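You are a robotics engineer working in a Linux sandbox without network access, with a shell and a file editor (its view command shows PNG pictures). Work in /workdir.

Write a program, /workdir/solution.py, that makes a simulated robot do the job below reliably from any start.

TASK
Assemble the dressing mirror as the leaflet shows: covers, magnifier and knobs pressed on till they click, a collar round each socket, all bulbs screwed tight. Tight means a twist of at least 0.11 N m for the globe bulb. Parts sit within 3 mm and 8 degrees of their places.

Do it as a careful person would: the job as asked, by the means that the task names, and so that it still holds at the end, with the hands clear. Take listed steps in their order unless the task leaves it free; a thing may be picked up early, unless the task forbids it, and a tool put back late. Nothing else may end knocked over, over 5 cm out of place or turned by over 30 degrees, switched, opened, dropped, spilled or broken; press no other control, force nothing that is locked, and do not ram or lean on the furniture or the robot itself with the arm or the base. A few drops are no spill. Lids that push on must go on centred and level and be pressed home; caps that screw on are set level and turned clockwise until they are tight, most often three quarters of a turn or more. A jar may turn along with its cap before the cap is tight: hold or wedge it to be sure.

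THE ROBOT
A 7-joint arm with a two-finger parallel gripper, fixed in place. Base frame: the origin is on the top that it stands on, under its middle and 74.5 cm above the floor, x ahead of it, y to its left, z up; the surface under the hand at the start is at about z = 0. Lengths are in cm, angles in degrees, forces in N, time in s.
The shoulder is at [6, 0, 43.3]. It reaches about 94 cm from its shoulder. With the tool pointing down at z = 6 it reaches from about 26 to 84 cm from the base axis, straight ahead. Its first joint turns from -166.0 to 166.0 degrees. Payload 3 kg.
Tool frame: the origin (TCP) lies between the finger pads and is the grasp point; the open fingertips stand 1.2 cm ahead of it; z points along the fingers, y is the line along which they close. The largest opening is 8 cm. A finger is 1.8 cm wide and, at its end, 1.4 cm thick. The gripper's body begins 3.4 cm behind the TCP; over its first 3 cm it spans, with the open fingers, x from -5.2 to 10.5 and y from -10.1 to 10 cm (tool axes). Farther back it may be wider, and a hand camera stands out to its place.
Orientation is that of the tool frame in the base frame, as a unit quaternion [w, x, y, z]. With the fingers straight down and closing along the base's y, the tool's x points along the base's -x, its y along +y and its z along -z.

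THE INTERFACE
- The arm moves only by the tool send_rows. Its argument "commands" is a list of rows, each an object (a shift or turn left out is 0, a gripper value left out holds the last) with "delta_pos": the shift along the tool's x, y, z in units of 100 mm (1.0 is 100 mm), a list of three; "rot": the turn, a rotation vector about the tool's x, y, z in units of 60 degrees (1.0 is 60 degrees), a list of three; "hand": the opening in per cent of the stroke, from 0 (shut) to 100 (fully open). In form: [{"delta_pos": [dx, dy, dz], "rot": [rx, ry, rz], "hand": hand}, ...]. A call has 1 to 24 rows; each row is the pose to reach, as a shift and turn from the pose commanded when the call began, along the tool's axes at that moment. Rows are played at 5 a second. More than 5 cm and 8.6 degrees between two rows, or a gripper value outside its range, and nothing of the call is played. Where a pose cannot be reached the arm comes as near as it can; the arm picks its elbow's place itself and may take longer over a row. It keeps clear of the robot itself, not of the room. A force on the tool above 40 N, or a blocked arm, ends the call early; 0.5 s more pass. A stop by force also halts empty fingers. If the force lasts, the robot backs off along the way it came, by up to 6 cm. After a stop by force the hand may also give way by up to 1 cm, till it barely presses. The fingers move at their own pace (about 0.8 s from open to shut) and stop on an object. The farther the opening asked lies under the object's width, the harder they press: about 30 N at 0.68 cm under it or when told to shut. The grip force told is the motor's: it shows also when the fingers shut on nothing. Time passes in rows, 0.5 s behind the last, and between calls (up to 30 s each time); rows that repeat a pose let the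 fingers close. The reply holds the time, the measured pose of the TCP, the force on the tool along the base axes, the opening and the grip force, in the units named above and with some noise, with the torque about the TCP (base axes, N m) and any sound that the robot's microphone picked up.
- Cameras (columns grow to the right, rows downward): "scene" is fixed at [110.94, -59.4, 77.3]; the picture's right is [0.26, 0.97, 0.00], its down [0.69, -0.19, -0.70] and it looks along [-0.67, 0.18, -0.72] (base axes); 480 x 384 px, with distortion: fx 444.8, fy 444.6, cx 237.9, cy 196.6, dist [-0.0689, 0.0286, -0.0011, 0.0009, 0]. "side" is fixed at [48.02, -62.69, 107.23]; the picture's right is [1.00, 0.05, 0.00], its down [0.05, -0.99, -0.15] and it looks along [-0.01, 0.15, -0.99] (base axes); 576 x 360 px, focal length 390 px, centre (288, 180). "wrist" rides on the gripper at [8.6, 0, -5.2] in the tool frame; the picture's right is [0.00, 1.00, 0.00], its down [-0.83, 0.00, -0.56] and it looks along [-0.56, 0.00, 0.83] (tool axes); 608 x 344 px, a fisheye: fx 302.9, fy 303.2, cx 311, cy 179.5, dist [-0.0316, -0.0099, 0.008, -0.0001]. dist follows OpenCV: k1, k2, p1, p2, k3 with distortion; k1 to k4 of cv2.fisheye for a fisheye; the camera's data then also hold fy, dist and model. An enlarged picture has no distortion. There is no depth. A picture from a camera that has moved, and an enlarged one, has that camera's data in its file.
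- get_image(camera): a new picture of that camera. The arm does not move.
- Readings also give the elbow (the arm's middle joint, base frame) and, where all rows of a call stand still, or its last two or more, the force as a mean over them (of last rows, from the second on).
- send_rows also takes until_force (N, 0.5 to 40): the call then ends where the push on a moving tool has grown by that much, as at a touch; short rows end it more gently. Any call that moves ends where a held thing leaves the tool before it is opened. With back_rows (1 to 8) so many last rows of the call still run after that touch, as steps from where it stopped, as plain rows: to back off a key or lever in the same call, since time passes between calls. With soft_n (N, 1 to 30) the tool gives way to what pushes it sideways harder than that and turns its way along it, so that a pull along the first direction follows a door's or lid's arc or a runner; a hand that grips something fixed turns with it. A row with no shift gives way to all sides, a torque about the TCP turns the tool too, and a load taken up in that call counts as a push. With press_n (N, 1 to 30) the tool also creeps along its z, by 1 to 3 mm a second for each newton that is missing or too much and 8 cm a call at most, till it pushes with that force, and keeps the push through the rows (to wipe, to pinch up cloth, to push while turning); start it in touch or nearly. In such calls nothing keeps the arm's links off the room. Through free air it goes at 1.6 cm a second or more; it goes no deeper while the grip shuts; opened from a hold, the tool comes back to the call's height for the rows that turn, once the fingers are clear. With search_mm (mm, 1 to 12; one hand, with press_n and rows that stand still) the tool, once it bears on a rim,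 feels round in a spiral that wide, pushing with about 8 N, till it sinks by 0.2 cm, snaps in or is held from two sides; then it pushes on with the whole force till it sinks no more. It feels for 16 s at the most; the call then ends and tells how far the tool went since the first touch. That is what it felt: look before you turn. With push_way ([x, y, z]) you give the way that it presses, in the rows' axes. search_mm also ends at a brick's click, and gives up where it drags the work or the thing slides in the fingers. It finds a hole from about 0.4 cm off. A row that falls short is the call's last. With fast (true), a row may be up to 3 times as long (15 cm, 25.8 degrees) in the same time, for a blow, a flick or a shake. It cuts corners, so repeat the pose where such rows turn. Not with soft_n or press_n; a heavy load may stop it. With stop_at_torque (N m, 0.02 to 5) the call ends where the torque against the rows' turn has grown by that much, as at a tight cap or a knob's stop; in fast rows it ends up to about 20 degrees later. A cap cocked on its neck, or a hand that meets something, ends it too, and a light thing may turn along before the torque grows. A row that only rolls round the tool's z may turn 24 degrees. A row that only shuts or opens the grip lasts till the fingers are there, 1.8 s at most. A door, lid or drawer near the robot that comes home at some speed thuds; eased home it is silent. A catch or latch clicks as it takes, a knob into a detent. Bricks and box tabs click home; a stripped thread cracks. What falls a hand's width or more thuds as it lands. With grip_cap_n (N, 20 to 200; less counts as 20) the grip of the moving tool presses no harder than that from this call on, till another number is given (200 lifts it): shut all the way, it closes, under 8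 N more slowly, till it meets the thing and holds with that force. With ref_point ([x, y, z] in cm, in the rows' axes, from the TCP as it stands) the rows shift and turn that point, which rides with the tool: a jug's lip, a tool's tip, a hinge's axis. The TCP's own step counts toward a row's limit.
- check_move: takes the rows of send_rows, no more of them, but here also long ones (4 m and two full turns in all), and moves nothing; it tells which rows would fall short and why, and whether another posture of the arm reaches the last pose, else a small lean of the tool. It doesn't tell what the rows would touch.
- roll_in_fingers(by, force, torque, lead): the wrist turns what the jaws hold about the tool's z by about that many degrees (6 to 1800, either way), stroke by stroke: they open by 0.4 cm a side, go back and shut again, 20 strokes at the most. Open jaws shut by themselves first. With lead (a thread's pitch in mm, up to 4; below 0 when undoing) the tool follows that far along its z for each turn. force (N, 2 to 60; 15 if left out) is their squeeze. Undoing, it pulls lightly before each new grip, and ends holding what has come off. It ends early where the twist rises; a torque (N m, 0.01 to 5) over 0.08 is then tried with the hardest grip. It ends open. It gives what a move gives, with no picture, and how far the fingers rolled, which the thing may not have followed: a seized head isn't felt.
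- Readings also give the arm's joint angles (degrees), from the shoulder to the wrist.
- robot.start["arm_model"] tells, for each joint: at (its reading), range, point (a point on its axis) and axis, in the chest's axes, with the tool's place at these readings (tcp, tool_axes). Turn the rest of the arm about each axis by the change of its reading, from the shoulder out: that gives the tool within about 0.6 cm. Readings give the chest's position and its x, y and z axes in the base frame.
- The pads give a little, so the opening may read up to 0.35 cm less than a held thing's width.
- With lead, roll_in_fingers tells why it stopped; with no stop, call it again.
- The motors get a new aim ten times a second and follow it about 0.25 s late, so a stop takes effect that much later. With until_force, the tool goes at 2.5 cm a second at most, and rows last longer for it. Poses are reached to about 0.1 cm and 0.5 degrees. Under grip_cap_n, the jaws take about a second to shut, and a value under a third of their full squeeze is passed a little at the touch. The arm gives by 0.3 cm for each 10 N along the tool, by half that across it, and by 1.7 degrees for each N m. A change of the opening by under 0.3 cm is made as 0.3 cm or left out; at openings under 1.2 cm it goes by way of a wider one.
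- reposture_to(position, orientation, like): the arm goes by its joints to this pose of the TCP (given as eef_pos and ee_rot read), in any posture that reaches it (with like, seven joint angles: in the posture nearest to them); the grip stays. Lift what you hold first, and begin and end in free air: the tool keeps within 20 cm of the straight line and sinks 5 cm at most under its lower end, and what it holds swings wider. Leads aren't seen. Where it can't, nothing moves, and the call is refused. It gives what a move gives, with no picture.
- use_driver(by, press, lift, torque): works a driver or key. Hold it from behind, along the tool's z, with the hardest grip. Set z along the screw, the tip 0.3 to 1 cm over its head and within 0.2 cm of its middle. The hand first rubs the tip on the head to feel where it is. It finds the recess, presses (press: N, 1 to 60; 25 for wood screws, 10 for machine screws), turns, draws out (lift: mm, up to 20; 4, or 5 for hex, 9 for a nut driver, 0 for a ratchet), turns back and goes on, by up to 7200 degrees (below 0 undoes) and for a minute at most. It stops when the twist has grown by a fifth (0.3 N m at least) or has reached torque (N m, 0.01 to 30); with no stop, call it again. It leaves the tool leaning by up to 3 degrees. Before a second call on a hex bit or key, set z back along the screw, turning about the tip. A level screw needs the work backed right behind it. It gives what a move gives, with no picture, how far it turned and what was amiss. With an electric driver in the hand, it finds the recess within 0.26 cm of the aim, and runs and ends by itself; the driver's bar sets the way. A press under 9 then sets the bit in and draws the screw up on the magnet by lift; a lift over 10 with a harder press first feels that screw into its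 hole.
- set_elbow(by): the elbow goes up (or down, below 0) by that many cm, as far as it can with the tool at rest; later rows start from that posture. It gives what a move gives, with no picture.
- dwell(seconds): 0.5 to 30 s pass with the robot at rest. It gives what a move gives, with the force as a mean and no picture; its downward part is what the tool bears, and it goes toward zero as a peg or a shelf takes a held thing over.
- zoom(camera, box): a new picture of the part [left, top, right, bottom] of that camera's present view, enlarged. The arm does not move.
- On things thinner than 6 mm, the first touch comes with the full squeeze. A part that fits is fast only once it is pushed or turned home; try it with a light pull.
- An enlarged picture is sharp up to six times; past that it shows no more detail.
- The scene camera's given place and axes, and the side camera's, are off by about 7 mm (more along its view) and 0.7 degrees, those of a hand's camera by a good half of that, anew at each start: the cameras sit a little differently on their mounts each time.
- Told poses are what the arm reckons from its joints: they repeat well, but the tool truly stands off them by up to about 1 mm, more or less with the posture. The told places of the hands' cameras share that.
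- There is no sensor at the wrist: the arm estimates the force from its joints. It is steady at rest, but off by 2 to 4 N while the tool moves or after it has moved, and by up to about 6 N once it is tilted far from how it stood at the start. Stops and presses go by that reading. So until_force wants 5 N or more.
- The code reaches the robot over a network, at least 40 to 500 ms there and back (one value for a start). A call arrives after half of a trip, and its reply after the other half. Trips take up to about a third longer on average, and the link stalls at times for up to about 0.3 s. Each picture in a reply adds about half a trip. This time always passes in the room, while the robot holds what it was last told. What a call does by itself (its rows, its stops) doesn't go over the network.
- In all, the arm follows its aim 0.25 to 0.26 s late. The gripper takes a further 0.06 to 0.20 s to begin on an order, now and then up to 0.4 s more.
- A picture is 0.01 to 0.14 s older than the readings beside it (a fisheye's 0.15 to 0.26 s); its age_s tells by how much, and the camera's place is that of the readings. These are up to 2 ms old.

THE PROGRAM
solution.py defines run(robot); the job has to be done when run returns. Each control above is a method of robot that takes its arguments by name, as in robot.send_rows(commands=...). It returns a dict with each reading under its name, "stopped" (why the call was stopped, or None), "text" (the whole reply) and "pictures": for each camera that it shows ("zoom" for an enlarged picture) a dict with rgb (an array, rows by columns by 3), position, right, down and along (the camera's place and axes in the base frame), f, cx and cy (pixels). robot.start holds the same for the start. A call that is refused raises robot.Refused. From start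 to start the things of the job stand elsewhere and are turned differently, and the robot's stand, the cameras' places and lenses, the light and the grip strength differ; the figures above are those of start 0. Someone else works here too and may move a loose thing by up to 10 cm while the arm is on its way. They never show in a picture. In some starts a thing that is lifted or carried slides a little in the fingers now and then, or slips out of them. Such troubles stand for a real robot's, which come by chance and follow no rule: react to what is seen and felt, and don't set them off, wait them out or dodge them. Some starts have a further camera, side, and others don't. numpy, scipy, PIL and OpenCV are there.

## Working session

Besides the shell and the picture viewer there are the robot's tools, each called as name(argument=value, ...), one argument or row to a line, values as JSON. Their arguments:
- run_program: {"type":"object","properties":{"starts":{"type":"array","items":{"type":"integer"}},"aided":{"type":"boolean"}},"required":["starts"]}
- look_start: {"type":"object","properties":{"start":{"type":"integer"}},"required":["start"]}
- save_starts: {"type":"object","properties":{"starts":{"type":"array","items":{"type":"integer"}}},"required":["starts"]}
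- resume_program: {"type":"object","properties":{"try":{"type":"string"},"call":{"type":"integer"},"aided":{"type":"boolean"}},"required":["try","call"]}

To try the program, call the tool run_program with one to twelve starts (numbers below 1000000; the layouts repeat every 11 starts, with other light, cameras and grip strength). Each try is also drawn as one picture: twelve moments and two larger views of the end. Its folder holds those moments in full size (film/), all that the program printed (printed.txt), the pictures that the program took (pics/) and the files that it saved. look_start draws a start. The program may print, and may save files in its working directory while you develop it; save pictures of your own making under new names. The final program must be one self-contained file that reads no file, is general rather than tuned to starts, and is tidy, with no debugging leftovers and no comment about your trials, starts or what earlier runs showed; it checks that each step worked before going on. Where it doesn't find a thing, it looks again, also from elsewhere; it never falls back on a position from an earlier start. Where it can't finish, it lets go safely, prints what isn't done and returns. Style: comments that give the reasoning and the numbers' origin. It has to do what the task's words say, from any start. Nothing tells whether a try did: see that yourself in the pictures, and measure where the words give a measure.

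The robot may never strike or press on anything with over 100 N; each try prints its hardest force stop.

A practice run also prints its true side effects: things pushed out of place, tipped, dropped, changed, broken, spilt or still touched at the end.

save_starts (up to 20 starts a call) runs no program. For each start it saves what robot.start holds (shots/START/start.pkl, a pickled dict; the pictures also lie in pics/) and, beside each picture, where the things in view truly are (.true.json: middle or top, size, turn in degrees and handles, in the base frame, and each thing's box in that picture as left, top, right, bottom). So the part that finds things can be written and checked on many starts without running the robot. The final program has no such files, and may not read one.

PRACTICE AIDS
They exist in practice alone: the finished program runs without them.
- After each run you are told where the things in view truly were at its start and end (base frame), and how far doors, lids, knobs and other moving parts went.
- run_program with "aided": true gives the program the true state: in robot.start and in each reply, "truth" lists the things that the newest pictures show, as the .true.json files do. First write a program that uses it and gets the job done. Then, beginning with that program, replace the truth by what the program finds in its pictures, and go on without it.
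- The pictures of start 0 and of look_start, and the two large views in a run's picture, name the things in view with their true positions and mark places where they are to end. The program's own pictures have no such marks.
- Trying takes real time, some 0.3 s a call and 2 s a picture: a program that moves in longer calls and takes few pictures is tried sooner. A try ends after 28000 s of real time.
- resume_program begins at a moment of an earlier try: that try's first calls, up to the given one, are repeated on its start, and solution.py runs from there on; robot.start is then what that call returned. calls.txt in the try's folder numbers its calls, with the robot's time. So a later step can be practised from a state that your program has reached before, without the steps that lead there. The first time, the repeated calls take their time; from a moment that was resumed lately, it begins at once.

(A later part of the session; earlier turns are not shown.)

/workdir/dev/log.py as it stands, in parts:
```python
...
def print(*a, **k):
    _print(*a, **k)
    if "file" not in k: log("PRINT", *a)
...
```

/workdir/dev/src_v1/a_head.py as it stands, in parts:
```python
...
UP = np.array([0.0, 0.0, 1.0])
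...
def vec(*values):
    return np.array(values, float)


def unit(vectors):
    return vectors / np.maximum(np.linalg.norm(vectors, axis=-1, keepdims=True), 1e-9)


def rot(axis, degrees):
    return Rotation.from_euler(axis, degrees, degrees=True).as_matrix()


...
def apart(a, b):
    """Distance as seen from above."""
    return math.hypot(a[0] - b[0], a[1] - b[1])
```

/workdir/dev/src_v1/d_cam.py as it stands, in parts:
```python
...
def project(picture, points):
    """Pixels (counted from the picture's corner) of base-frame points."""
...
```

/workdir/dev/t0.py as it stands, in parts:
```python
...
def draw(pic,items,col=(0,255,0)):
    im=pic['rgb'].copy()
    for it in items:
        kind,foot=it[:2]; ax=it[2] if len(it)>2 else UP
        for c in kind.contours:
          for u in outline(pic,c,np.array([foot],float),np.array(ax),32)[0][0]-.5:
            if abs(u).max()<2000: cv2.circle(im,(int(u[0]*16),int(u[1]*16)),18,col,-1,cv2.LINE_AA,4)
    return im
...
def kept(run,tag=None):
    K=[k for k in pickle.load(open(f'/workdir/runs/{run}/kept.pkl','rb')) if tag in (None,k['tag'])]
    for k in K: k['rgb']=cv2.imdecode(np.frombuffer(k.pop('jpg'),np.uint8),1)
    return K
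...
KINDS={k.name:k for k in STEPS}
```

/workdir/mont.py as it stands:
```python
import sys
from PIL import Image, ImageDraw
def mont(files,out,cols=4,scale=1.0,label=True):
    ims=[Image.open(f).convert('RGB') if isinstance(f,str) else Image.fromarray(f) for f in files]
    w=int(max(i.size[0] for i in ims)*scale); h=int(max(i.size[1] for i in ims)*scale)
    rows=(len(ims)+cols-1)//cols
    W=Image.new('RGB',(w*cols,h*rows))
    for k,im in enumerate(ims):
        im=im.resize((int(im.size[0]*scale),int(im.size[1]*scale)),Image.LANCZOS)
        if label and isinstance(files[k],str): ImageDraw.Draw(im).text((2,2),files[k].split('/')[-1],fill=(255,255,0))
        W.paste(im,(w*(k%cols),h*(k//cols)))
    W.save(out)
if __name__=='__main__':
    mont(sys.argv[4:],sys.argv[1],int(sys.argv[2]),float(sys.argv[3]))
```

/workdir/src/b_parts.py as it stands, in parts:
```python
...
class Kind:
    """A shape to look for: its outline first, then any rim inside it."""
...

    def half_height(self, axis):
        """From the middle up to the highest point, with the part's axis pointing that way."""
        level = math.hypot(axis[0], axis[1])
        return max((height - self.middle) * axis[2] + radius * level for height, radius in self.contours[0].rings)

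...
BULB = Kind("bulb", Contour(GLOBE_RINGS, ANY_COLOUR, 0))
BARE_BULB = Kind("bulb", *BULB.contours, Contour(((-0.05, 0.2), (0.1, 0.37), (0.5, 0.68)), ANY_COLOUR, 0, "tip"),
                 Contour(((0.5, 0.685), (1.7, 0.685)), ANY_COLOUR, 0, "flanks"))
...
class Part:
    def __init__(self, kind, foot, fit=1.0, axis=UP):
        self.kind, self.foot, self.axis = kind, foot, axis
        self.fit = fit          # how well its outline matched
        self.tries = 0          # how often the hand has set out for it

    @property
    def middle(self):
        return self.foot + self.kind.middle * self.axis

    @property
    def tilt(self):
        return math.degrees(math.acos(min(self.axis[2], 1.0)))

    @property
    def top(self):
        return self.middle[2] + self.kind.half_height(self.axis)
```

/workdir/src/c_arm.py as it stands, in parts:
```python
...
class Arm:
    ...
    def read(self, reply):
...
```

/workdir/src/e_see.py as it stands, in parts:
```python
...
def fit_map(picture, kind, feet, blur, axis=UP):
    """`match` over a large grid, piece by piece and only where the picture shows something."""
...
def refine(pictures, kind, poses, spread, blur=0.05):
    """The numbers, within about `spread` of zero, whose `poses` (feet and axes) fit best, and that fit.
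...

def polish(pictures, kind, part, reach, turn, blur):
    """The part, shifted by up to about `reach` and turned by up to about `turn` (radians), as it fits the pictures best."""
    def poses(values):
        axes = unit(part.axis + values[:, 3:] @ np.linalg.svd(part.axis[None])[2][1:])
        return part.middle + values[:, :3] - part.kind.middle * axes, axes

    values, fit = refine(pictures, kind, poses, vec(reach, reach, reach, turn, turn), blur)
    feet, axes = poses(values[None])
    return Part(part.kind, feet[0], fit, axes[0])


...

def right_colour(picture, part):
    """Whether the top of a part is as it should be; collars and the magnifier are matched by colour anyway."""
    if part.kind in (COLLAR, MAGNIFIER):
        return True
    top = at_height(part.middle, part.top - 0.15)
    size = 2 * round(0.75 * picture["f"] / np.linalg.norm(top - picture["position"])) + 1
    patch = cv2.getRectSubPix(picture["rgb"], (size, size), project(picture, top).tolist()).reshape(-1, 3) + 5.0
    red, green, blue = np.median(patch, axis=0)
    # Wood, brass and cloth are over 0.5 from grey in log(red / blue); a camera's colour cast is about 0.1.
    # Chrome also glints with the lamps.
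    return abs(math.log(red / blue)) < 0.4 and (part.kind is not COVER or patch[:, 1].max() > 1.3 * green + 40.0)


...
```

run_program(
  starts=[12,14,18,21],
)

```text
start 12: the program ran to its end; ended at 1145 s after 424 calls; force stops 0; side effects: none; picture: runs/016_start12/film.png
truly, at the start (base frame, cm): dressing mirror frame middle [39.9, -40.2, 2.3], turned -3.0 degrees; socket collar middle [3.3, -39.0, 1.6], turned 0.0 degrees; socket collar middle [10.8, -38.9, 1.6], turned 0.0 degrees; socket collar middle [18.3, -38.9, 1.6], turned 0.0 degrees; socket collar middle [3.3, -32.4, 1.6], turned 0.0 degrees; socket collar middle [10.8, -32.3, 1.6], turned 0.0 degrees; socket collar middle [18.3, -32.3, 1.6], turned 0.0 degrees; globe bulb middle [66.6, -46.5, 4.5], turned -12.0 degrees; globe bulb middle [76.4, -48.5, 4.5], turned -12.0 degrees; globe bulb middle [68.2, -38.6, 4.5], turned -12.0 degrees; globe bulb middle [78.0, -40.6, 4.5], turned -12.0 degrees; globe bulb middle [69.8, -30.8, 4.5], turned -12.0 degrees; globe bulb middle [79.6, -32.8, 4.5], turned -12.0 degrees; dimmer knob middle [1.8, -45.4, 1.6], turned 0.0 degrees; dimmer knob middle [7.3, -45.4, 1.6], turned 0.0 degrees; screw cover middle [3.9, -50.7, 1.4], turned 0.0 degrees
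truly, at the end (base frame, cm): dressing mirror frame middle [39.7, -40.0, 2.3], turned -3.0 degrees; socket collar middle [29.2, -39.5, 3.6], turned 1.0 degrees; socket collar middle [50.2, -40.6, 3.6], turned 1.0 degrees; socket collar middle [49.8, -48.3, 3.6], turned 1.0 degrees; socket collar middle [29.7, -31.8, 3.6], turned 1.0 degrees; socket collar middle [28.9, -47.3, 3.6], turned 0.0 degrees; socket collar middle [50.7, -32.8, 3.6], turned 1.0 degrees; globe bulb middle [28.8, -47.3, 6.5], turned -11.0 degrees; globe bulb middle [49.8, -48.4, 6.5], turned 23.0 degrees; globe bulb middle [29.2, -39.5, 6.5], turned -11.0 degrees; globe bulb middle [50.2, -40.6, 6.5], turned 17.0 degrees; globe bulb middle [29.6, -31.7, 6.5], turned -11.0 degrees; globe bulb middle [50.6, -32.8, 6.5], turned 12.0 degrees; dimmer knob middle [45.1, -48.9, 3.6], turned 0.0 degrees; dimmer knob middle [33.5, -48.3, 3.6], turned 2.0 degrees; screw cover middle [35.2, -31.2, 3.8], turned 1.0 degrees
The mirror is assembled.
real 1590 sim 1145.2

start 14: the program ran to its end; ended at 1136 s after 461 calls; force stops 0; side effects: none; picture: runs/016_start14/film.png
truly, at the start (base frame, cm): dressing mirror frame middle [51.0, 18.9, 2.3], turned 48.0 degrees; socket collar middle [31.0, -11.4, 1.6], turned 43.0 degrees; socket collar middle [36.5, -6.3, 1.6], turned 43.0 degrees; socket collar middle [42.0, -1.2, 1.6], turned 43.0 degrees; socket collar middle [26.5, -6.6, 1.6], turned 43.0 degrees; socket collar middle [32.0, -1.5, 1.6], turned 43.0 degrees; socket collar middle [37.5, 3.6, 1.6], turned 43.0 degrees; globe bulb middle [75.3, 24.3, 4.5], turned 47.0 degrees; globe bulb middle [82.1, 31.7, 4.5], turned 47.0 degrees; globe bulb middle [69.4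, 29.8, 4.5], turned 47.0 degrees; globe bulb middle [76.2, 37.1, 4.5], turned 47.0 degrees; globe bulb middle [63.5, 35.2, 4.5], turned 47.0 degrees; globe bulb middle [70.3, 42.5, 4.5], turned 47.0 degrees; dimmer knob middle [34.3, -17.2, 1.6], turned 43.0 degrees; dimmer knob middle [38.3, -13.4, 1.6], turned 43.0 degrees; screw cover middle [39.3, -19.7, 1.4], turned 43.0 degrees
truly, at the end (base frame, cm): dressing mirror frame middle [50.9, 18.7, 2.3], turned 48.0 degrees; socket collar middle [38.2, 16.0, 3.6], turned 33.0 degrees; socket collar middle [57.9, 26.5, 3.6], turned 39.0 degrees; socket collar middle [49.8, 5.7, 3.6], turned 40.0 degrees; socket collar middle [63.7, 21.5, 3.6], turned 132.0 degrees; socket collar middle [52.1, 31.7, 3.6], turned 43.0 degrees; socket collar middle [43.9, 10.8, 3.6], turned 43.0 degrees; globe bulb middle [49.8, 5.7, 6.5], turned 49.0 degrees; globe bulb middle [63.7, 21.4, 6.5], turned 75.0 degrees; globe bulb middle [44.0, 10.9, 6.5], turned 50.0 degrees; globe bulb middle [57.9, 26.6, 6.5], turned 71.0 degrees; globe bulb middle [38.1, 16.0, 6.5], turned 47.0 degrees; globe bulb middle [52.1, 31.8, 6.5], turned 50.0 degrees; dimmer knob middle [61.2, 17.4, 3.6], turned 42.0 degrees; dimmer knob middle [53.5, 8.7, 3.6], turned 41.0 degrees; screw cover middle [47.8, 28.2, 3.8], turned 40.0 degrees
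Trying again: the arm was stopped on its way.
Trying again: the collar is not in the fingers.
The mirror is assembled.
real 1638 sim 1135.5

start 18: the program ran to its end; ended at 1154 s after 442 calls; force stops 0; side effects: none; picture: runs/016_start18/film.png
truly, at the start (base frame, cm): dressing mirror frame middle [39.9, -39.6, 2.3], turned -8.0 degrees; socket collar middle [3.5, -36.3, 1.6], turned 0.0 degrees; socket collar middle [11.0, -36.3, 1.6], turned 0.0 degrees; socket collar middle [18.5, -36.3, 1.6], turned 0.0 degrees; socket collar middle [3.5, -29.7, 1.6], turned 0.0 degrees; socket collar middle [11.0, -29.7, 1.6], turned 0.0 degrees; socket collar middle [18.5, -29.7, 1.6], turned 0.0 degrees; globe bulb middle [66.2, -50.8, 4.5], turned 4.0 degrees; globe bulb middle [76.1, -50.0, 4.5], turned 4.0 degrees; globe bulb middle [65.6, -42.8, 4.5], turned 4.0 degrees; globe bulb middle [75.5, -42.1, 4.5], turned 4.0 degrees; globe bulb middle [65.0, -34.8, 4.5], turned 4.0 degrees; globe bulb middle [74.9, -34.1, 4.5], turned 4.0 degrees; dimmer knob middle [2.0, -42.7, 1.6], turned 0.0 degrees; dimmer knob middle [7.5, -42.7, 1.6], turned 0.0 degrees; screw cover middle [4.0, -48.0, 1.4], turned 0.0 degrees
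truly, at the end (base frame, cm): dressing mirror frame middle [39.7, -39.2, 2.3], turned -8.0 degrees; socket collar middle [28.2, -45.3, 3.6], turned 1.0 degrees; socket collar middle [49.0, -48.4, 3.6], turned 0.0 degrees; socket collar middle [29.3, -37.7, 3.6], turned 1.0 degrees; socket collar middle [30.5, -29.9, 3.6], turned 1.0 degrees; socket collar middle [50.1, -40.7, 3.6], turned 1.0 degrees; socket collar middle [51.2, -33.0, 3.6], turned 1.0 degrees; globe bulb middle [51.2, -33.0, 6.5], turned 38.0 degrees; globe bulb middle [49.0, -48.4, 6.5], turned 34.0 degrees; globe bulb middle [29.3, -37.7, 6.5], turned 5.0 degrees; globe bulb middle [50.1, -40.7, 6.5], turned 28.0 degrees; globe bulb middle [30.4, -30.0, 6.5], turned 5.0 degrees; globe bulb middle [28.2, -45.4, 6.5], turned 9.0 degrees; dimmer knob middle [44.2, -48.6, 3.6], turned 2.0 degrees; dimmer knob middle [32.7, -46.9, 3.6], turned 1.0 degrees; screw cover middle [45.9, -31.4, 3.8], turned 4.0 degrees
Trying again: the bulb does not get tight.
The mirror is assembled.
real 1664 sim 1153.5

start 21: the program ran to its end; ended at 1258 s after 434 calls; force stops 0; side effects: none; picture: runs/016_start21/film.png
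truly, at the start (base frame, cm): dressing mirror frame middle [39.9, -40.4, 2.3], turned -5.0 degrees; socket collar middle [3.5, -36.3, 1.6], turned 0.0 degrees; socket collar middle [11.0, -36.3, 1.6], turned 0.0 degrees; socket collar middle [18.5, -36.3, 1.6], turned 0.0 degrees; socket collar middle [3.5, -29.7, 1.6], turned 0.0 degrees; socket collar middle [11.0, -29.7, 1.6], turned 0.0 degrees; socket collar middle [18.5, -29.7, 1.6], turned 0.0 degrees; globe bulb middle [66.4, -48.9, 4.5], turned 6.0 degrees; globe bulb middle [76.3, -47.8, 4.5], turned 6.0 degrees; globe bulb middle [65.5, -41.0, 4.5], turned 6.0 degrees; globe bulb middle [75.4, -39.9, 4.5], turned 6.0 degrees; globe bulb middle [64.6, -33.0, 4.5], turned 6.0 degrees; globe bulb middle [74.6, -31.9, 4.5], turned 6.0 degrees; dimmer knob middle [2.0, -42.7, 1.6], turned 0.0 degrees; dimmer knob middle [7.5, -42.7, 1.6], turned 0.0 degrees; screw cover middle [4.0, -48.0, 1.4], turned 0.0 degrees
truly, at the end (base frame, cm): dressing mirror frame middle [39.9, -40.2, 2.3], turned -5.0 degrees; socket collar middle [49.6, -48.9, 3.6], turned 5.0 degrees; socket collar middle [50.3, -41.1, 3.6], turned 0.0 degrees; socket collar middle [29.4, -39.3, 3.6], turned 0.0 degrees; socket collar middle [30.1, -31.6, 3.6], turned 1.0 degrees; socket collar middle [28.7, -47.1, 3.6], turned 0.0 degrees; socket collar middle [51.0, -33.3, 3.6], turned 0.0 degrees; globe bulb middle [51.0, -33.4, 6.5], turned 10.0 degrees; globe bulb middle [49.6, -48.9, 6.5], turned 39.0 degrees; globe bulb middle [29.4, -39.3, 6.5], turned 7.0 degrees; globe bulb middle [50.3, -41.2, 6.5], turned 33.0 degrees; globe bulb middle [30.1, -31.5, 6.5], turned 8.0 degrees; globe bulb middle [28.7, -47.1, 6.5], turned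 7.0 degrees; dimmer knob middle [44.9, -49.3, 3.6], turned 1.0 degrees; dimmer knob middle [33.3, -48.3, 3.6], turned 0.0 degrees; screw cover middle [45.6, -32.1, 3.8], turned 94.0 degrees
Trying again: the cover is not where it was seen.
The mirror is assembled.
real 1724 sim 1257.9
```

```bash
cd /workdir && for s in 12 14 18 21; do echo "== $s"; grep -E "pressed|seated|PRINT|SLID|search_mm|repo" runs/016_start$s/log.txt | cut -c1-210; done | head -170
```

```text
== 12
  80.2 #48 pressed 0.12/6 0.00/13* 0.00/-0* F [ 2.8 -1.4 -0.3]
  85.3 #53 seated cover [-0.01 -0.02  0.05] 0.46
 116.9 #71 pressed 0.12/8 0.00/13* 0.00/0* F [ 0.3 -1.7  0. ]
 122.2 #76 seated cover [-0.09 -0.02  0.12] 0.55
 155.5 #95 pressed 0.13/8 0.12/15 -0.05/19* -0.05/1* F [ 1.1 -1.4  0.9]
 160.6 #100 seated magnifier [0.01 0.01 0.03] 0.61
 193.9 #120 pressed 0.18/6 0.17/13 0.11/19 -0.06/20* -0.06/-1* F [ 5.1  0.8 -0.9]
 199.0 #125 seated knob [-0.03 -0.03  0.08] 0.67
 231.0 #141     send {'press_n': 10, 'search_mm': 4.0} p [ 45.1  -48.99   4.63] F [1.8 1.1 0.7] w 2.32 ff 27.0  stopped in row 6: it sank and bears again, or is held from two sides; the commanded pose is now th
 236.2 #145 pressed 0.15/5 0.13/12 0.05/18* 0.05/0* F [1.8 0.7 0.2]
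 240.9 #150 seated knob [-0.05 -0.01  0.07] 0.68
 273.0 #170 seated collar [ 0.03  0.02 -0.08] 0.7
 306.9 #190 seated collar [ 0.08 -0.04 -0.08] 0.72
 340.0 #210 seated collar [ 0.1  -0.02 -0.05] 0.71
 373.1 #230 seated collar [ 0.08 -0.03 -0.08] 0.7
 405.6 #250 seated collar [ 0.03  0.01 -0.07] 0.71
 438.5 #270 seated collar [ 0.07 -0.09 -0.08] 0.71
 548.9 #292 seated bulb [0.01 0.05 0.12] 0.75
 659.4 #314 seated bulb [0.02 0.04 0.14] 0.72
 771.0 #336 seated bulb [0.04 0.02 0.14] 0.72
 893.2 #359 seated bulb [0.01 0.   0.04] 0.62
1016.1 #388 seated bulb [-0.02  0.    0.07] 0.65
1142.3 #423 seated bulb [-0.    0.    0.03] 0.6
1145.2 #424 PRINT The mirror is assembled.
1145.2 #424 PRINT real 1590 sim 1145.2
== 14
  78.4 #56 pressed 0.12/2 0.01/14 -0.25/15* -0.25/-0* F [-0.1  2.6 -0.2]
  83.3 #61 seated cover [-0.05 -0.05  0.09] 0.52
 113.3 #80 pressed 0.15/8 0.08/14 -0.11/16* -0.13/0* F [0.6 3.  0. ]
 118.2 #85 seated cover [-0.01 -0.04  0.12] 0.52
 149.7 #105 pressed 0.17/7 0.16/16 -0.02/18 -0.16/23* -0.16/1* F [ 0.3 -0.5  0.6]
 154.7 #110 seated magnifier [0.01 0.01 0.02] 0.61
 183.3 #129 pressed 0.15/8 0.14/17 -0.07/20* -0.08/2* F [-0.2 -0.4  2.5]
 188.2 #134 seated knob [-0.02 -0.03  0.08] 0.68
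 216.2 #152 pressed 0.17/7 0.05/12* 0.05/0* F [-0.4 -0.3  0.1]
 221.2 #157 seated knob [-0.03 -0.04  0.08] 0.7
 257.1 #179 seated collar [-0.05  0.04 -0.05] 0.73
 288.1 #199 seated collar [ 0.05 -0.01 -0.06] 0.73
 319.1 #219 seated collar [ 0.09  0.01 -0.06] 0.74
 335.7 #229 PRINT Trying again: the arm was stopped on its way.
 346.0 #240 seated collar [ 0.18 -0.01 -0.22] 0.08
 358.2 #248 PRINT Trying again: the collar is not in the fingers.
 369.0 #259 seated collar [ 0.15 -0.06 -0.16] 0.09
 396.2 #279 seated collar [ 0.02  0.02 -0.07] 0.75
 424.1 #299 seated collar [-0.01 -0.01 -0.05] 0.74
 453.6 #319 seated collar [ 0.11 -0.01 -0.06] 0.73
 558.5 #341 seated bulb [-0.06  0.12  0.12] 0.68
 665.8 #363 seated bulb [-0.04  0.04  0.13] 0.72
 772.9 #385 seated bulb [-0.03  0.02  0.13] 0.7
 892.9 #408 seated bulb [0.01 0.02 0.04] 0.69
1012.5 #431 seated bulb [-0.01 -0.03  0.11] 0.69
1133.2 #460 seated bulb [-0.02 -0.05  0.11] 0.64
1135.5 #461 PRINT The mirror is assembled.
1135.5 #461 PRINT real 1638 sim 1135.5
== 18
  82.7 #54 pressed 0.15/9 -0.01/15* -0.01/1* F [-0.1  1.4  1.1]
  87.8 #59 seated cover [-0.03 -0.02  0.08] 0.44
 120.0 #79 pressed 0.12/8 0.08/16 -0.12/18 -0.23/23* -0.23/1* F [ 1.6 -2.2  0.7]
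 125.1 #84 seated cover [-0.09 -0.03  0.11] 0.48
 158.2 #100     send {'press_n': 10, 'search_mm': 4.0} p [ 38.61 -48.03   4.84] F [0.7 0.1 0.7] w 5.04 ff 24.1  stopped in row 6: it sank and bears again, or is held from two sides; the commanded pose is now th
 163.2 #104 pressed 0.40/7 0.38/15 0.28/20* 0.28/1* F [-0.1 -1.3  1.1]
 167.7 #109 seated magnifier [-0.02  0.    0.02] 0.6
 197.5 #128 pressed 0.17/8 0.16/15 0.03/20* 0.03/-0* F [ 1.4 -1.3 -0.1]
 202.4 #133 seated knob [-0.03 -0.02  0.07] 0.68
 234.3 #153 pressed 0.13/8 0.12/15 0.05/20 -0.34/17* -0.34/-0* F [ 3.3  0.7 -0.3]
 239.3 #158 seated knob [-0.05 -0.    0.07] 0.67
 271.0 #178 seated collar [ 0.16  0.04 -0.14] 0.71
 303.5 #198 seated collar [ 0.07  0.07 -0.1 ] 0.72
 335.3 #218 seated collar [ 0.09  0.01 -0.09] 0.72
 367.5 #238 seated collar [ 0.08  0.09 -0.09] 0.71
 396.7 #258 seated collar [ 0.08  0.06 -0.1 ] 0.72
 428.1 #278 seated collar [ 0.07  0.07 -0.06] 0.72
 534.8 #300 seated bulb [ 0.01 -0.02  0.1 ] 0.73
 642.3 #322 seated bulb [0.08 0.07 0.1 ] 0.74
 758.5 #344 seated bulb [0.06 0.03 0.08] 0.69
 877.2 #367 seated bulb [ 0.14 -0.05  0.09] 0.66
 920.1 #383     send {'press_n': 10, 'search_mm': 4.0} p [ 49.98 -40.85   9.  ] F [ 3.8 -3.7  5.3] w 4.3 ff 24.8    the tool went since the first touch: [-0.28, 0.17, -0.04]
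 978.0 #386 PRINT Trying again: the bulb does not get tight.
 988.0 #390     repo {'position': [39.11261028644944, -44.425291887475154, 33.99982448311845], 'orientation': [np.float64(0.0), np.float64(0.07785272845333897), np.float64(0.9969648703301289), np.float64(0.0)],
 991.1 #393 seated bulb [ 0.04 -0.03  0.21] 0.64
1027.2 #400 seated bulb [ 0.   -0.01  0.05] 0.62
1150.8 #441 seated bulb [-0.02 -0.01  0.05] 0.61
1153.5 #442 PRINT The mirror is assembled.
1153.5 #442 PRINT real 1664 sim 1153.5
== 21
  64.6 #39 PRINT Trying again: the cover is not where it was seen.
  79.7 #42     repo {'position': [39.44285645734366, -45.28689471412189, 33.985418585731736], 'orientation': [np.float64(0.0), np.float64(0.04606681124304814), np.float64(0.9989383609121723), np.float64(0.0)], 
  83.1 #45 seated cover [ 0.04 -0.01 -0.43] 0.1
 118.3 #64 pressed 0.16/7 0.14/16 -0.03/20* -0.04/0* F [-0.2  2.3  0.3]
 124.0 #69 seated cover [-0.17 -0.03  0.22] 0.41
 160.0 #85     send {'press_n': 10, 'search_mm': 4.0} p [ 45.69 -32.3    4.87] F [-2.6  2.6 -0.7] w 1.7 ff 34.3  stopped in row 6: it sank and bears again, or is held from two sides; the commanded pose is now t
 164.4 #88 pressed 0.09/6 -0.03/11* -0.03/-2* F [-2.   2.2 -2. ]
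 169.8 #93 seated cover [-0.11 -0.03  0.12] 0.47
 207.2 #113 pressed 0.16/4 0.15/11 0.13/19 0.00/21* 0.00/-3* F [ 2.  -0.3 -3.2]
 212.7 #118 seated magnifier [0.02 0.   0.01] 0.57
 247.1 #136 pressed 0.16/6 0.05/12* 0.05/-0* F [ 0.1  1.3 -0.5]
 252.6 #141 seated knob [-0.05 -0.01  0.1 ] 0.68
 289.9 #161 pressed 0.16/5 0.15/12 0.13/19 0.02/24* 0.02/-2* F [ 0.9  3.2 -1.5]
 295.8 #166 seated knob [-0.06 -0.    0.1 ] 0.67
 333.2 #186 seated collar [ 0.03  0.03 -0.1 ] 0.71
 370.2 #206 seated collar [ 0.06  0.04 -0.11] 0.72
 406.4 #226 seated collar [ 0.03  0.06 -0.1 ] 0.72
 442.6 #246 seated collar [ 0.01 -0.01 -0.09] 0.71
 476.9 #266 seated collar [ 0.07 -0.   -0.09] 0.72
 512.8 #286 seated collar [ 0.07 -0.04 -0.08] 0.72
 536.8 #299 grip [ 0.12  0.01  0.28  0.32 -3.3 ] [0.16 0.35] SLID
 633.9 #308 seated bulb [0.05 0.08 0.12] 0.72
 749.2 #330 seated bulb [0.01 0.02 0.09] 0.73
 865.6 #352 seated bulb [0.02 0.01 0.08] 0.68
 994.0 #375 seated bulb [-0.01 -0.01  0.06] 0.63
1120.7 #398 seated bulb [-0.02 -0.    0.05] 0.63
1254.4 #433 seated bulb [-0.   -0.02  0.01] 0.64
1257.9 #434 PRINT The mirror is assembled.
1257.9 #434 PRINT real 1724 sim 1257.9
```

```bash
cd /workdir && awk '$1>880 && $1<1030' runs/016_start18/log.txt | cut -c1-420; echo; awk '$1>320 && $1<397' runs/016_start14/log.txt | cut -c1-300
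```

```text
 881.5 #370 close bulb [ 75.53 -41.91   0.8 ] 0.44 moved [-0.03  0.    0.  ]
 881.5 #371 PLAN bulb r 81.2 lean 15 turn -22 tilt 0
 887.2 #373     send {'until_force': 7.0} p [ 75.56 -41.94   6.11] F [ 0.9  1.5 -0.8] w 5.66 ff 0.0    
 888.8 #374     send {'grip_cap_n': 25} p [ 75.57 -41.94   6.11] F [ 0.9  1.5 -0.7] w 4.3 ff 25.0    
 890.7 #375 held [1.41 0.   5.12] joints [-26.  73.  -9.  57.  12.  36.  -5.]
 894.0 #378 adjust [ 39.82 -39.36 351.07] 3 
 896.6 #380 grip [-0.18  0.07  0.05  1.8   1.02] [0.42 0.44] 
 899.6 #381 lined (10.5, 0.0, 2.8) turn 0 lean 15.0 seat pose [ 50.22 -40.99   8.11] off [-0.02 -0.02] joints [-52.  39.   9. 120.  17.  10. -53.]
 902.6 #382     send {'until_force': 6.0} p [ 50.31 -41.07   9.53] F [1.1 0.5 0. ] w 4.3 ff 25.4  stopped in row 12: TOUCH  
 920.1 #383     send {'press_n': 10, 'search_mm': 4.0} p [ 49.98 -40.85   9.  ] F [ 3.8 -3.7  5.3] w 4.3 ff 24.8    the tool went since the first touch: [-0.28, 0.17, -0.04]
 978.0 #386     roll {'by': np.float64(887.1428571428573), 'force': 15, 'torque': 0.3, 'lead': 2.8000000000000003} p [ 50.06 -40.81   7.66] F [-0.1  0.2 -0.5] w 6.65 ff 0.1    fingers rolled: 887.0 | strokes: 6
 978.0 #386 PRINT Trying again: the bulb does not get tight.
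 988.0 #390     repo {'position': [39.11261028644944, -44.425291887475154, 33.99982448311845], 'orientation': [np.float64(0.0), np.float64(0.07785272845333897), np.float64(0.9969648703301289), np.float64(0.0)], 'like': [-53.30166465751588, 10.0, 0.0, 130.0, 0.0, 40.0, np.float64(-44.37136242506142)]} p [ 39.07 -44.42  33.94] F [0.6 1.7 0. ] w 6.65 ff 0.0    
 991.1 #392 adjust [ 39.59 -39.15 351.63] 2 
 991.1 #393 seated bulb [ 0.04 -0.03  0.21] 0.64
1023.6 #396     roll {'by': np.float64(514.2857142857157), 'force': 15, 'torque': 0.3, 'lead': 2.8000000000000003} p [ 50.09 -40.77   7.94] F [ 0.2 -0.1 -0.1] w 6.6 ff 0.2  the twist at the wrist rose to the torque asked for  fingers rolled: 174.0 | strokes: 4
1027.2 #399 adjust [ 39.65 -39.12 351.49] 4 
1027.2 #400 seated bulb [ 0.   -0.01  0.05] 0.62
1027.2 #401    check: would fall short: row 10, 11, 12, 13 (row 10: the arm is stretched; short by 2.6 cm and 3.0 degrees; no clear 
1027.2 #402    check: would fall short: row 10, 11, 12, 13 (row 10: the arm is stretched; short by 2.7 cm and 3.0 degrees; no clear 
1027.2 #403    check: would fall short: row 10, 11, 12, 13 (row 10: the arm is stretched; short by 2.7 cm and 3.0 degrees; no clear 
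1027.2 #404    check: would fall short: row 11, 13 (row 11: the arm is stretched; short by 3.7 cm and 0.0 degrees; no clear posture 
1027.2 #405    check: would fall short: row 11, 13 (row 11: the arm is stretched; short by 4.0 cm and 0.0 degrees; no clear posture 
1027.2 #406    check: would fall short: row 11, 13 (row 11: the arm is stretched; short by 4.0 cm and 0.0 degrees; no clear posture 
1027.2 #407    check: would fall short: row 11 (row 11: the arm is stretched; short by 1.0 cm and 0.0 degrees; another posture of th
1027.2 #408    check: would fall short: row 11 (row 11: the arm is stretched; short by 1.4 cm and 0.0 degrees; another posture of th
1027.2 #409    check: would fall short: row 11 (row 11: the arm is stretched; short by 1.4 cm and 0.0 degrees; another posture of th
1027.2 #410 PLAN bulb r 86.1 lean 40 turn -27 tilt 0

 325.3 #222 close collar [ 31.02 -11.46   0.8 ] 0.57 moved [-0.02  0.    0.  ]
 325.3 #223 PLAN collar r 27.5 lean 0 turn 0 tilt 0
 330.1 #225     send {'until_force': 7.0} p [ 31.05 -11.46   2.45] F [0.1 0.3 1. ] w 4.79 ff 0.1    
 331.9 #226     send {'grip_cap_n': 40} p [ 31.05 -11.46   2.45] F [0.2 0.4 1.1] w 3.5 ff 31.5    
 333.5 #227 held [0.02 0.   1.65] joints [ -39.   36.   20.  165.   32.  -22. -101.]
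 335.7 #229     send {} p [44.53 -5.29  8.14] F [-0.2 -1.4  0. ] w 0.0 ff 0.1  stopped in row 8: the held thing left the tool; the commanded pose is now the measured one  
 335.7 #229 PRINT Trying again: the arm was stopped on its way.
 341.1 #237 survey [44.52 -5.28] bul78 bul77 bul56 bul51 bul46 bul45 col69 col69 col67
 346.0 #239 adjust [50.98 18.88 48.42] 6 
 346.0 #240 seated collar [ 0.18 -0.01 -0.22] 0.08
 346.0 #241 PLAN collar r 36.1 lean 0 turn 0 tilt 0
 349.4 #243 close collar [42.04 -1.25  0.8 ] 0.61 moved [-0.01  0.01  0.  ]
 349.4 #244 PLAN collar r 36.1 lean 0 turn 0 tilt 0
 354.6 #246     send {'until_force': 7.0} p [42.03 -1.25  2.46] F [0.  0.3 0.7] w 4.79 ff 0.0    
 356.4 #247     send {'grip_cap_n': 40} p [42.03 -1.26  2.46] F [0.1 0.  0.7] w 3.5 ff 30.4    
 358.2 #248     send {} p [42.09 -1.27  5.43] F [ 0.  -1.5 -1. ] w 0.0 ff 21.9  stopped in row 5: the held thing left the tool; the commanded pose is now the measured one  
 358.2 #248 PRINT Trying again: the collar is not in the fingers.
 363.9 #256 survey [42.11 -1.32] bul78 bul77 bul56 bul51 bul46 bul45 col71 col69 col68
 369.0 #258 adjust [50.98 18.87 48.39] 6 
 369.0 #259 seated collar [ 0.15 -0.06 -0.16] 0.09
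 369.0 #260 PLAN collar r 36.2 lean 0 turn 0 tilt 0
 372.5 #262 close collar [42.19 -1.33  0.8 ] 0.61 moved [-0.03  0.    0.  ]
 372.5 #263 PLAN collar r 36.2 lean 0 turn 0 tilt 0
 377.7 #265     send {'until_force': 7.0} p [42.21 -1.28  2.44] F [ 0.7 -1.7 -0.4] w 4.79 ff 0.2    
 378.9 #266     send {'grip_cap_n': 40} p [42.21 -1.28  2.45] F [ 0.6 -1.9 -0.3] w 3.47 ff 31.1    
 380.5 #267 held [ 0.05 -0.    1.65] joints [ -0.  34.   8. 150.  50.  -6. -91.]
 382.9 #270 adjust [50.95 18.87 48.36] 3 
 385.1 #272 grip [ 0.01 -0.03  0.    0.26 -0.09] [0.59 0.59] 
 387.4 #273 lined (-10.5, -7.8, 2.8) turn 0 lean 0.0 seat pose [49.83  5.87  4.45] off [-0.04 -0.02] joints [ 29.  33. -13. 140.  44.  10. -74.]
 391.3 #274     send {'until_force': 6.0} p [49.83  5.91  4.43] F [ 1.5 -0.7  0.1] w 3.47 ff 31.2  stopped in row 16: TOUCH  
 396.2 #278 adjust [50.97 18.87 48.41] 6 
 396.2 #279 seated collar [ 0.02  0.02 -0.07] 0.75
 396.2 #280 PLAN collar r 31.7 lean 0 turn 0 tilt 0
```

```bash
cd /workdir && cat dev/drop.py dev/t0.py dev/w2.py; ls runs; grep -l "left the tool" runs/*/log.txt
```

```text
# ---- development: drops each part once on its way and photographs where it lands (aided)
def drop_test(self, kind, seat, random):
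    self.fetch(kind)
    yaw = self.place_yaw(seat)
    poses = self.route(Pose(self.frame.point(seat) + (4.5 + np.linalg.norm(self.grip.foot)) * UP, yaw))
    cut = int(random.integers(0, len(poses)))
    rows = self.arm.rows(poses[:cut + 3][-24:]) if cut + 3 <= 24 else None
    if rows is None:
        self.arm.go(poses[:cut]); rows = self.arm.rows(poses[cut:cut + 3]); cut = 0
    for row in rows[cut:]: row["hand"] = 100.0 * min((2 * kind.radius + 0.8) / 8, 1)
    self.arm.read(self.robot.send_rows(commands=rows)); self.arm.adopt(); self.grip = None
    spot = self.arm.point.copy(); self.rise()
    known = [p.middle for p in self.room.loose if p.kind is kind] + GONE
    self.overlook(spot)
    y = self.arm.aim.yaw; shots = []
    for turn in (45, 135, 225, 315):
        middle = at_height(spot + 11.3 * heading(y + turn), BOARD_TOP)
        shots.append((self.eyes.look(middle + box_corners((-10.5, -10.5, 0.0), (10.5, 10.5, 6.0)) @ rot("z", y).T), middle))
    things = TRUTH.copy(); TRUTH.clear()
    new = [t for t in things if kind.name[:4] in t["name"] and all(apart(t["centre"], k) > 1.0 for k in known)]
    log("DROP", kind.name, "at", self.frame.local(spot), "->", [(self.frame.local(np.array(t["centre"])), t.get("tilt")) for t in new[-1:]])
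    ident = len(GONE)
    GONE.append(np.array(new[-1]["centre"]) if new else vec(0, 0, 0))
    more = dict(kind=kind.name, ident=ident, truth=new[-1] if new else None, place=self.frame.place.copy(), spot=spot, yaw=y,
                loose=[(p.kind.name, p.foot) for p in self.room.loose], gone=list(GONE))
    for picture, middle in shots: keep("survey", picture, middle=middle, **more)
    if new:
        m = np.array(new[-1]["centre"]); m = m + vec(*random.normal(size=2) * 0.5, 0)
        self.room.loose.append(Part(COLLAR if kind is not BULB else MAGNIFIER, at_height(m, m[2] + (1.5 if kind is BULB else 0.2))))
        obstacle = self.room.loose.pop(); OBST.append(obstacle)
        for yaw in (bearing(m) - 45, bearing(m) + 45):
            pose = self.over(m, m[2] + kind.radius + 8.0, yaw)
            if self.can_travel(pose):
                self.travel(pose, 8.0)
                keep("close", self.eyes.look(ball_corners(m, kind.radius + (5.0 if kind is BULB else 3.0))), middle=m, **more)
TRUTH, GONE, OBST = [], [], []
_fixed = Room.fixed
Room.fixed = lambda s: _fixed(s) + OBST
_told = Eyes.told
def told(self, points):
    class R:
        def zoom(_, **k):
            out = robot.zoom(**k); TRUTH.extend(out.get("truth") or []); return out
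    robot, self.robot = self.robot, R()
    try: return _told(self, points)
    finally: self.robot = robot
Eyes.told = told
def assemble(self):
    self.find_frame(); self.calibrate()
    for x in (28.0, -28.0): self.survey(self.frame.point((x, 0.0, 0.0)))
    log("truth sample", TRUTH[:1])
    random = np.random.default_rng(int(abs(self.eyes.error[0]) * 1e6))
    self.find = lambda kind: min([p for p in self.room.loose if p.kind is kind], key=lambda p: apart(p.foot, SHOULDER) if kind is BULB else -p.fit)
    for kind in STEPS:
        for seat in self.missing(kind):
            try:
                TRUTH.clear()
                _ov = self.overlook
                self.overlook = lambda spot: (_ov(spot), TRUTH.clear())[0]
                drop_test(self, kind, seat, random)
            except (Trouble, ValueError) as trouble:
                log("skip", trouble); self.grip = None; self.arm.set_opening(8.0); self.rise()
            finally:
                del self.overlook
Job.assemble = assemble
import sys,pickle,time,glob,json; sys.path.insert(0,'/workdir')
from mont import mont
for f in sorted(glob.glob('/workdir/src/*.py')): exec(open(f).read())
np.set_printoptions(precision=2,suppress=True,linewidth=170)
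def draw(pic,items,col=(0,255,0)):
    im=pic['rgb'].copy()
    for it in items:
        kind,foot=it[:2]; ax=it[2] if len(it)>2 else UP
        for c in kind.contours:
          for u in outline(pic,c,np.array([foot],float),np.array(ax),32)[0][0]-.5:
            if abs(u).max()<2000: cv2.circle(im,(int(u[0]*16),int(u[1]*16)),18,col,-1,cv2.LINE_AA,4)
    return im
def load(s): return pickle.load(open(f'/workdir/runs/010_start{s}/shots.pkl','rb'))
def kept(run,tag=None):
    K=[k for k in pickle.load(open(f'/workdir/runs/{run}/kept.pkl','rb')) if tag in (None,k['tag'])]
    for k in K: k['rgb']=cv2.imdecode(np.frombuffer(k.pop('jpg'),np.uint8),1)
    return K
def zoom(run,n,err=np.zeros(6)):
    b=f'/workdir/runs/{run}/pics/{n:03d}_zoom'; j=json.load(open(b+'.json'))
    j={k:(np.array(v) if isinstance(v,list) else v) for k,v in j.items()}; j['rgb']=cv2.imread(b+'.png')[...,::-1].copy()
    return corrected(j,np.array(err))
STARTS=(0,1,2,3,4,5,6,7,8,10)
KINDS={k.name:k for k in STEPS}
exec(open('/workdir/dev/t0.py').read())
from multiprocessing import Pool
def one(s):
    K=kept(f'015_start{s}','survey'); out=[]
    for ident in sorted({k['ident'] for k in K}):
        ks=[k for k in K if k['ident']==ident]; k=ks[0]; kind=KINDS[k['kind']]
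        room=Room(Frame(k['place'])); room.loose=[Part(KINDS[n],f) for n,f in k['loose']]
        t0=time.time(); C=[]
        for p in ks:
            g=grid(p['middle'],8.4,.3,k['yaw']); g[...,2]=room.ground(g)
            c=[c for c in tumbled(p,kind,g) if not any(o.kind is kind and hides(p,c,o) for o in room.loose)]
            C+=[(x,p) for x in c]
        C.sort(key=lambda c:-c[0].fit); n=len(C)
        C=[(polish([p],Kind(kind.name,kind.contours[0]),c,.4,.3,.1),c.fit,p) for c,_,p in [(c,0,p) for c,p in C[:8]]]
        C=[c for c in C if right_colour(c[2],c[0])]
        C.sort(key=lambda c:-c[0].fit)
        t=k['truth']
        print(s,ident,kind.name[:4],n,'T' if t else '-',t and t['tilt'],' '.join(f"{c.fit:.2f}/{f:.2f}@{c.tilt:.0f}"+('*' if t and apart(c.middle,t['centre'])<2.2 else '') for c,f,p in C[:4]),round(time.time()-t0),flush=True)
        if C:
            c,f,p=C[0]; u=project(p,c.middle); im=draw(p,[(kind,c.foot,c.axis)])
            im=cv2.getRectSubPix(im,(150,150),u.tolist()); cv2.putText(im,f"{s}.{ident} {kind.name[:3]} {c.fit:.2f}",(2,12),0,.42,(255,255,0))
            out.append(im)
    return out
mont(sum(Pool(2).map(one,(0,3,6,9)),[]),'pics/w2.png',10,0.9)
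002_start9
003_start9
004_start9
005_start9
006_start9
007_start9
008_start9
009_start6
009_start8
010_start0
010_start1
010_start10
010_start2
010_start3
010_start4
010_start5
010_start6
010_start7
010_start8
011_start0
011_start3
012_start0
012_start3
012_start4
012_start7
013_start0
013_start3
013_start6
013_start7
014_start11
014_start12
014_start13
014_start14
014_start15
014_start16
014_start17
014_start18
014_start19
014_start20
014_start21
015_start0
015_start3
015_start6
015_start9
016_start12
016_start14
016_start18
016_start21
runs/012_start0/log.txt
runs/012_start7/log.txt
runs/014_start17/log.txt
runs/016_start14/log.txt
```

```bash
cd /workdir && python3 - <<'E'
import re
p='src/e_see.py'; s=open(p).read()
old=s[s.index("def polish("):s.index("def right_colour(")]
new='''def polish(pictures, shape, part, reach, turn, blur):
    """The part, shifted by up to about `reach` and turned by up to about `turn` (radians), as `shape` fits best."""
    def poses(values):
        axes = unit(part.axis + values[:, 3:] @ np.linalg.svd(part.axis[None])[2][1:])
        return part.middle + values[:, :3] - part.kind.middle * axes, axes

    values, fit = refine(pictures, shape, poses, vec(reach, reach, reach, turn, turn), blur)
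    feet, axes = poses(values[None])
    return Part(part.kind, feet[0], fit, axes[0])


def spread_axes(step):
    """Directions from straight up to level, about `step` degrees apart."""
    return [rot("z", way) @ rot("y", tilt) @ UP for tilt in range(0, 91, step)
            for way in np.linspace(0, 360, max(round(360 * math.sin(math.radians(tilt)) / step), 1), endpoint=False)]


def tumbled(picture, kind, ground):
    """The parts of that kind, in any attitude, that the picture seems to show over a grid of points 0.3 cm apart."""
    attitudes = [(axis, 0.0) for axis in spread_axes(30)] if kind is not BULB else [(UP, lift) for lift in (-0.5, 1.0, 2.5)]
    feet, fits = [], []
    for axis, lift in attitudes:
        feet.append(ground + (kind.half_height(axis) + lift) * UP - kind.middle * axis)
        fits.append(fit_map(picture, kind.silhouette, feet[-1], 0.15, axis))
    best, fits = np.argmax(fits, 0), np.max(fits, 0)
    peaks = np.argwhere((fits == cv2.dilate(fits, np.ones((9, 9), np.uint8))) & (fits > 0.25))
    return [Part(kind, feet[best[y, x]][y, x], float(fits[y, x]), attitudes[best[y, x]][0]) for y, x in peaks]


def measure(pictures, part):
    """Where a roughly known part lies, and how, from close pictures that were taken from different sides."""
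    kind = part.kind

    def best(shape, starts, *search):
        return max((polish(pictures, shape, start, *search) for start in starts), key=lambda found: found.fit)

    if kind is BULB:        # the globe gives the place, the screw cap the attitude
        part = best(BULB, [part], 1.5, 0.01, 0.2)
        part = best(BARE_BULB, [part.turned(axis) for axis in spread_axes(45)], 0.1, 0.35, 0.1)
        return best(BARE_BULB, [part], 0.1, 0.1, 0.05)
    part = best(kind.silhouette, [part] + [part.turned(axis) for axis in spread_axes(60)], 1.0, 0.35, 0.2)
    # Only the rounded rim tells which end of a lying part is its top.
    ends = [part, part.turned(-part.axis)]
    return best(kind.silhouette, [end for end in ends if end.tilt < 115.0], 0.2, 0.2, 0.06)


'''
s=s.replace(old,new); open(p,'w').write(s)
p='src/b_parts.py'; s=open(p).read()
s=s.replace('''    def half_height(self, axis):''','''    @property
    def silhouette(self):
        return Kind(self.name, self.contours[0])

    def half_height(self, axis):''')
s=s.replace('''        return self.middle[2] + self.kind.half_height(self.axis)
''','''        return self.middle[2] + self.kind.half_height(self.axis)

    def turned(self, axis):
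        return Part(self.kind, self.middle - self.kind.middle * axis, self.fit, axis)
''')
s=s.replace("math.acos(min(self.axis[2], 1.0))","math.acos(np.clip(self.axis[2], -1.0, 1.0))")
open(p,'w').write(s)
E
cat > dev/w3.py <<'E'
exec(open('/workdir/dev/t0.py').read())
from multiprocessing import Pool
def one(s):
    K=kept(f'015_start{s}','close'); out=[]
    for ident in sorted({k['ident'] for k in K}):
        ks=[k for k in K if k['ident']==ident]; k=ks[0]; kind=KINDS[k['kind']]
        if len(ks)<2: continue
        t0=time.time(); t=k['truth']
        c=measure(ks,Part(kind,k['middle']+vec(0,0,.5+(.7 if kind is BULB else 0)-kind.middle)))
        print(s,ident,kind.name[:4],'true tilt',t['tilt'],f"fit {c.fit:.2f} tilt {c.tilt:.0f}",c.middle-np.array(t['centre']),round(time.time()-t0),flush=True)
        for p in ks:
            u=project(p,c.middle); im=draw(p,[(BARE_BULB if kind is BULB else kind.silhouette,c.foot,c.axis)])
            n=int(p['f']/np.linalg.norm(c.middle-p['position'])*(2*kind.radius+(6 if kind is BULB else 2)))
            im=cv2.resize(cv2.getRectSubPix(im,(n,n),u.tolist()),(170,170),interpolation=cv2.INTER_AREA); cv2.putText(im,f"{s}.{ident} {c.fit:.2f} {c.tilt:.0f}/{t['tilt']}",(2,12),0,.42,(255,255,0))
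            out.append(im)
    return out
mont(sum(Pool(2).map(one,(0,9,3,6),1),[]),'pics/w3.png',10,0.9)
E
OMP_NUM_THREADS=1 python3 dev/w3.py
```

```text
9 1 cove true tilt 0 fit 0.48 tilt 1 [ 0.02  0.05 -0.04] 5
0 1 cove true tilt 0 fit 0.64 tilt 2 [-0.01  0.07 -0.02] 5
0 3 knob true tilt 0 fit 0.74 tilt 1 [-0.05  0.09 -0.05] 4
9 3 knob true tilt 0 fit 0.69 tilt 2 [-0.    0.04 -0.06] 4
9 5 coll true tilt 0 fit 0.64 tilt 1 [-0.02  0.04  0.03] 4
0 4 knob true tilt 90 fit 0.67 tilt 90 [-0.1   0.01 -0.03] 4
9 6 coll true tilt 0 fit 0.70 tilt 1 [-0.03  0.06  0.  ] 4
0 5 coll true tilt 39 fit 0.53 tilt 36 [-0.11 -0.01 -0.07] 4
9 7 coll true tilt 0 fit 0.67 tilt 1 [0.03 0.04 0.03] 4
0 6 coll true tilt 0 fit 0.57 tilt 2 [-0.02  0.01 -0.  ] 4
0 7 coll true tilt 0 fit 0.68 tilt 0 [-0.06 -0.06 -0.03] 4
9 8 coll true tilt 0 fit 0.63 tilt 1 [-0.01 -0.02  0.  ] 4
0 8 coll true tilt 0 fit 0.70 tilt 1 [-0.12  0.04 -0.01] 4
9 9 coll true tilt 0 fit 0.72 tilt 1 [-0.04  0.02  0.01] 4
0 9 coll true tilt 0 fit 0.57 tilt 1 [-0.08  0.1  -0.02] 4
9 10 coll true tilt 0 fit 0.63 tilt 1 [-0.04 -0.    0.03] 4
0 10 coll true tilt 0 fit 0.66 tilt 1 [-0.06  0.09 -0.01] 4
9 11 bulb true tilt 180 fit 0.36 tilt 72 [-0.17  0.03 -1.45] 23
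0 11 bulb true tilt 9 fit 0.31 tilt 76 [-0.1   0.02  1.38] 22
3 1 knob true tilt 0 fit 0.70 tilt 1 [-0.07  0.02 -0.06] 4
9 12 bulb true tilt 50 fit 0.34 tilt 51 [-1.26 -0.08  0.99] 23
9 13 bulb true tilt 0 fit 0.24 tilt 66 [-0.08 -0.14  1.4 ] 23
9 14 bulb true tilt 70 fit 0.33 tilt 70 [ 1.3  -0.6   0.51] 23
9 15 bulb true tilt 70 fit 0.40 tilt 70 [-1.59 -0.19  0.52] 23
```

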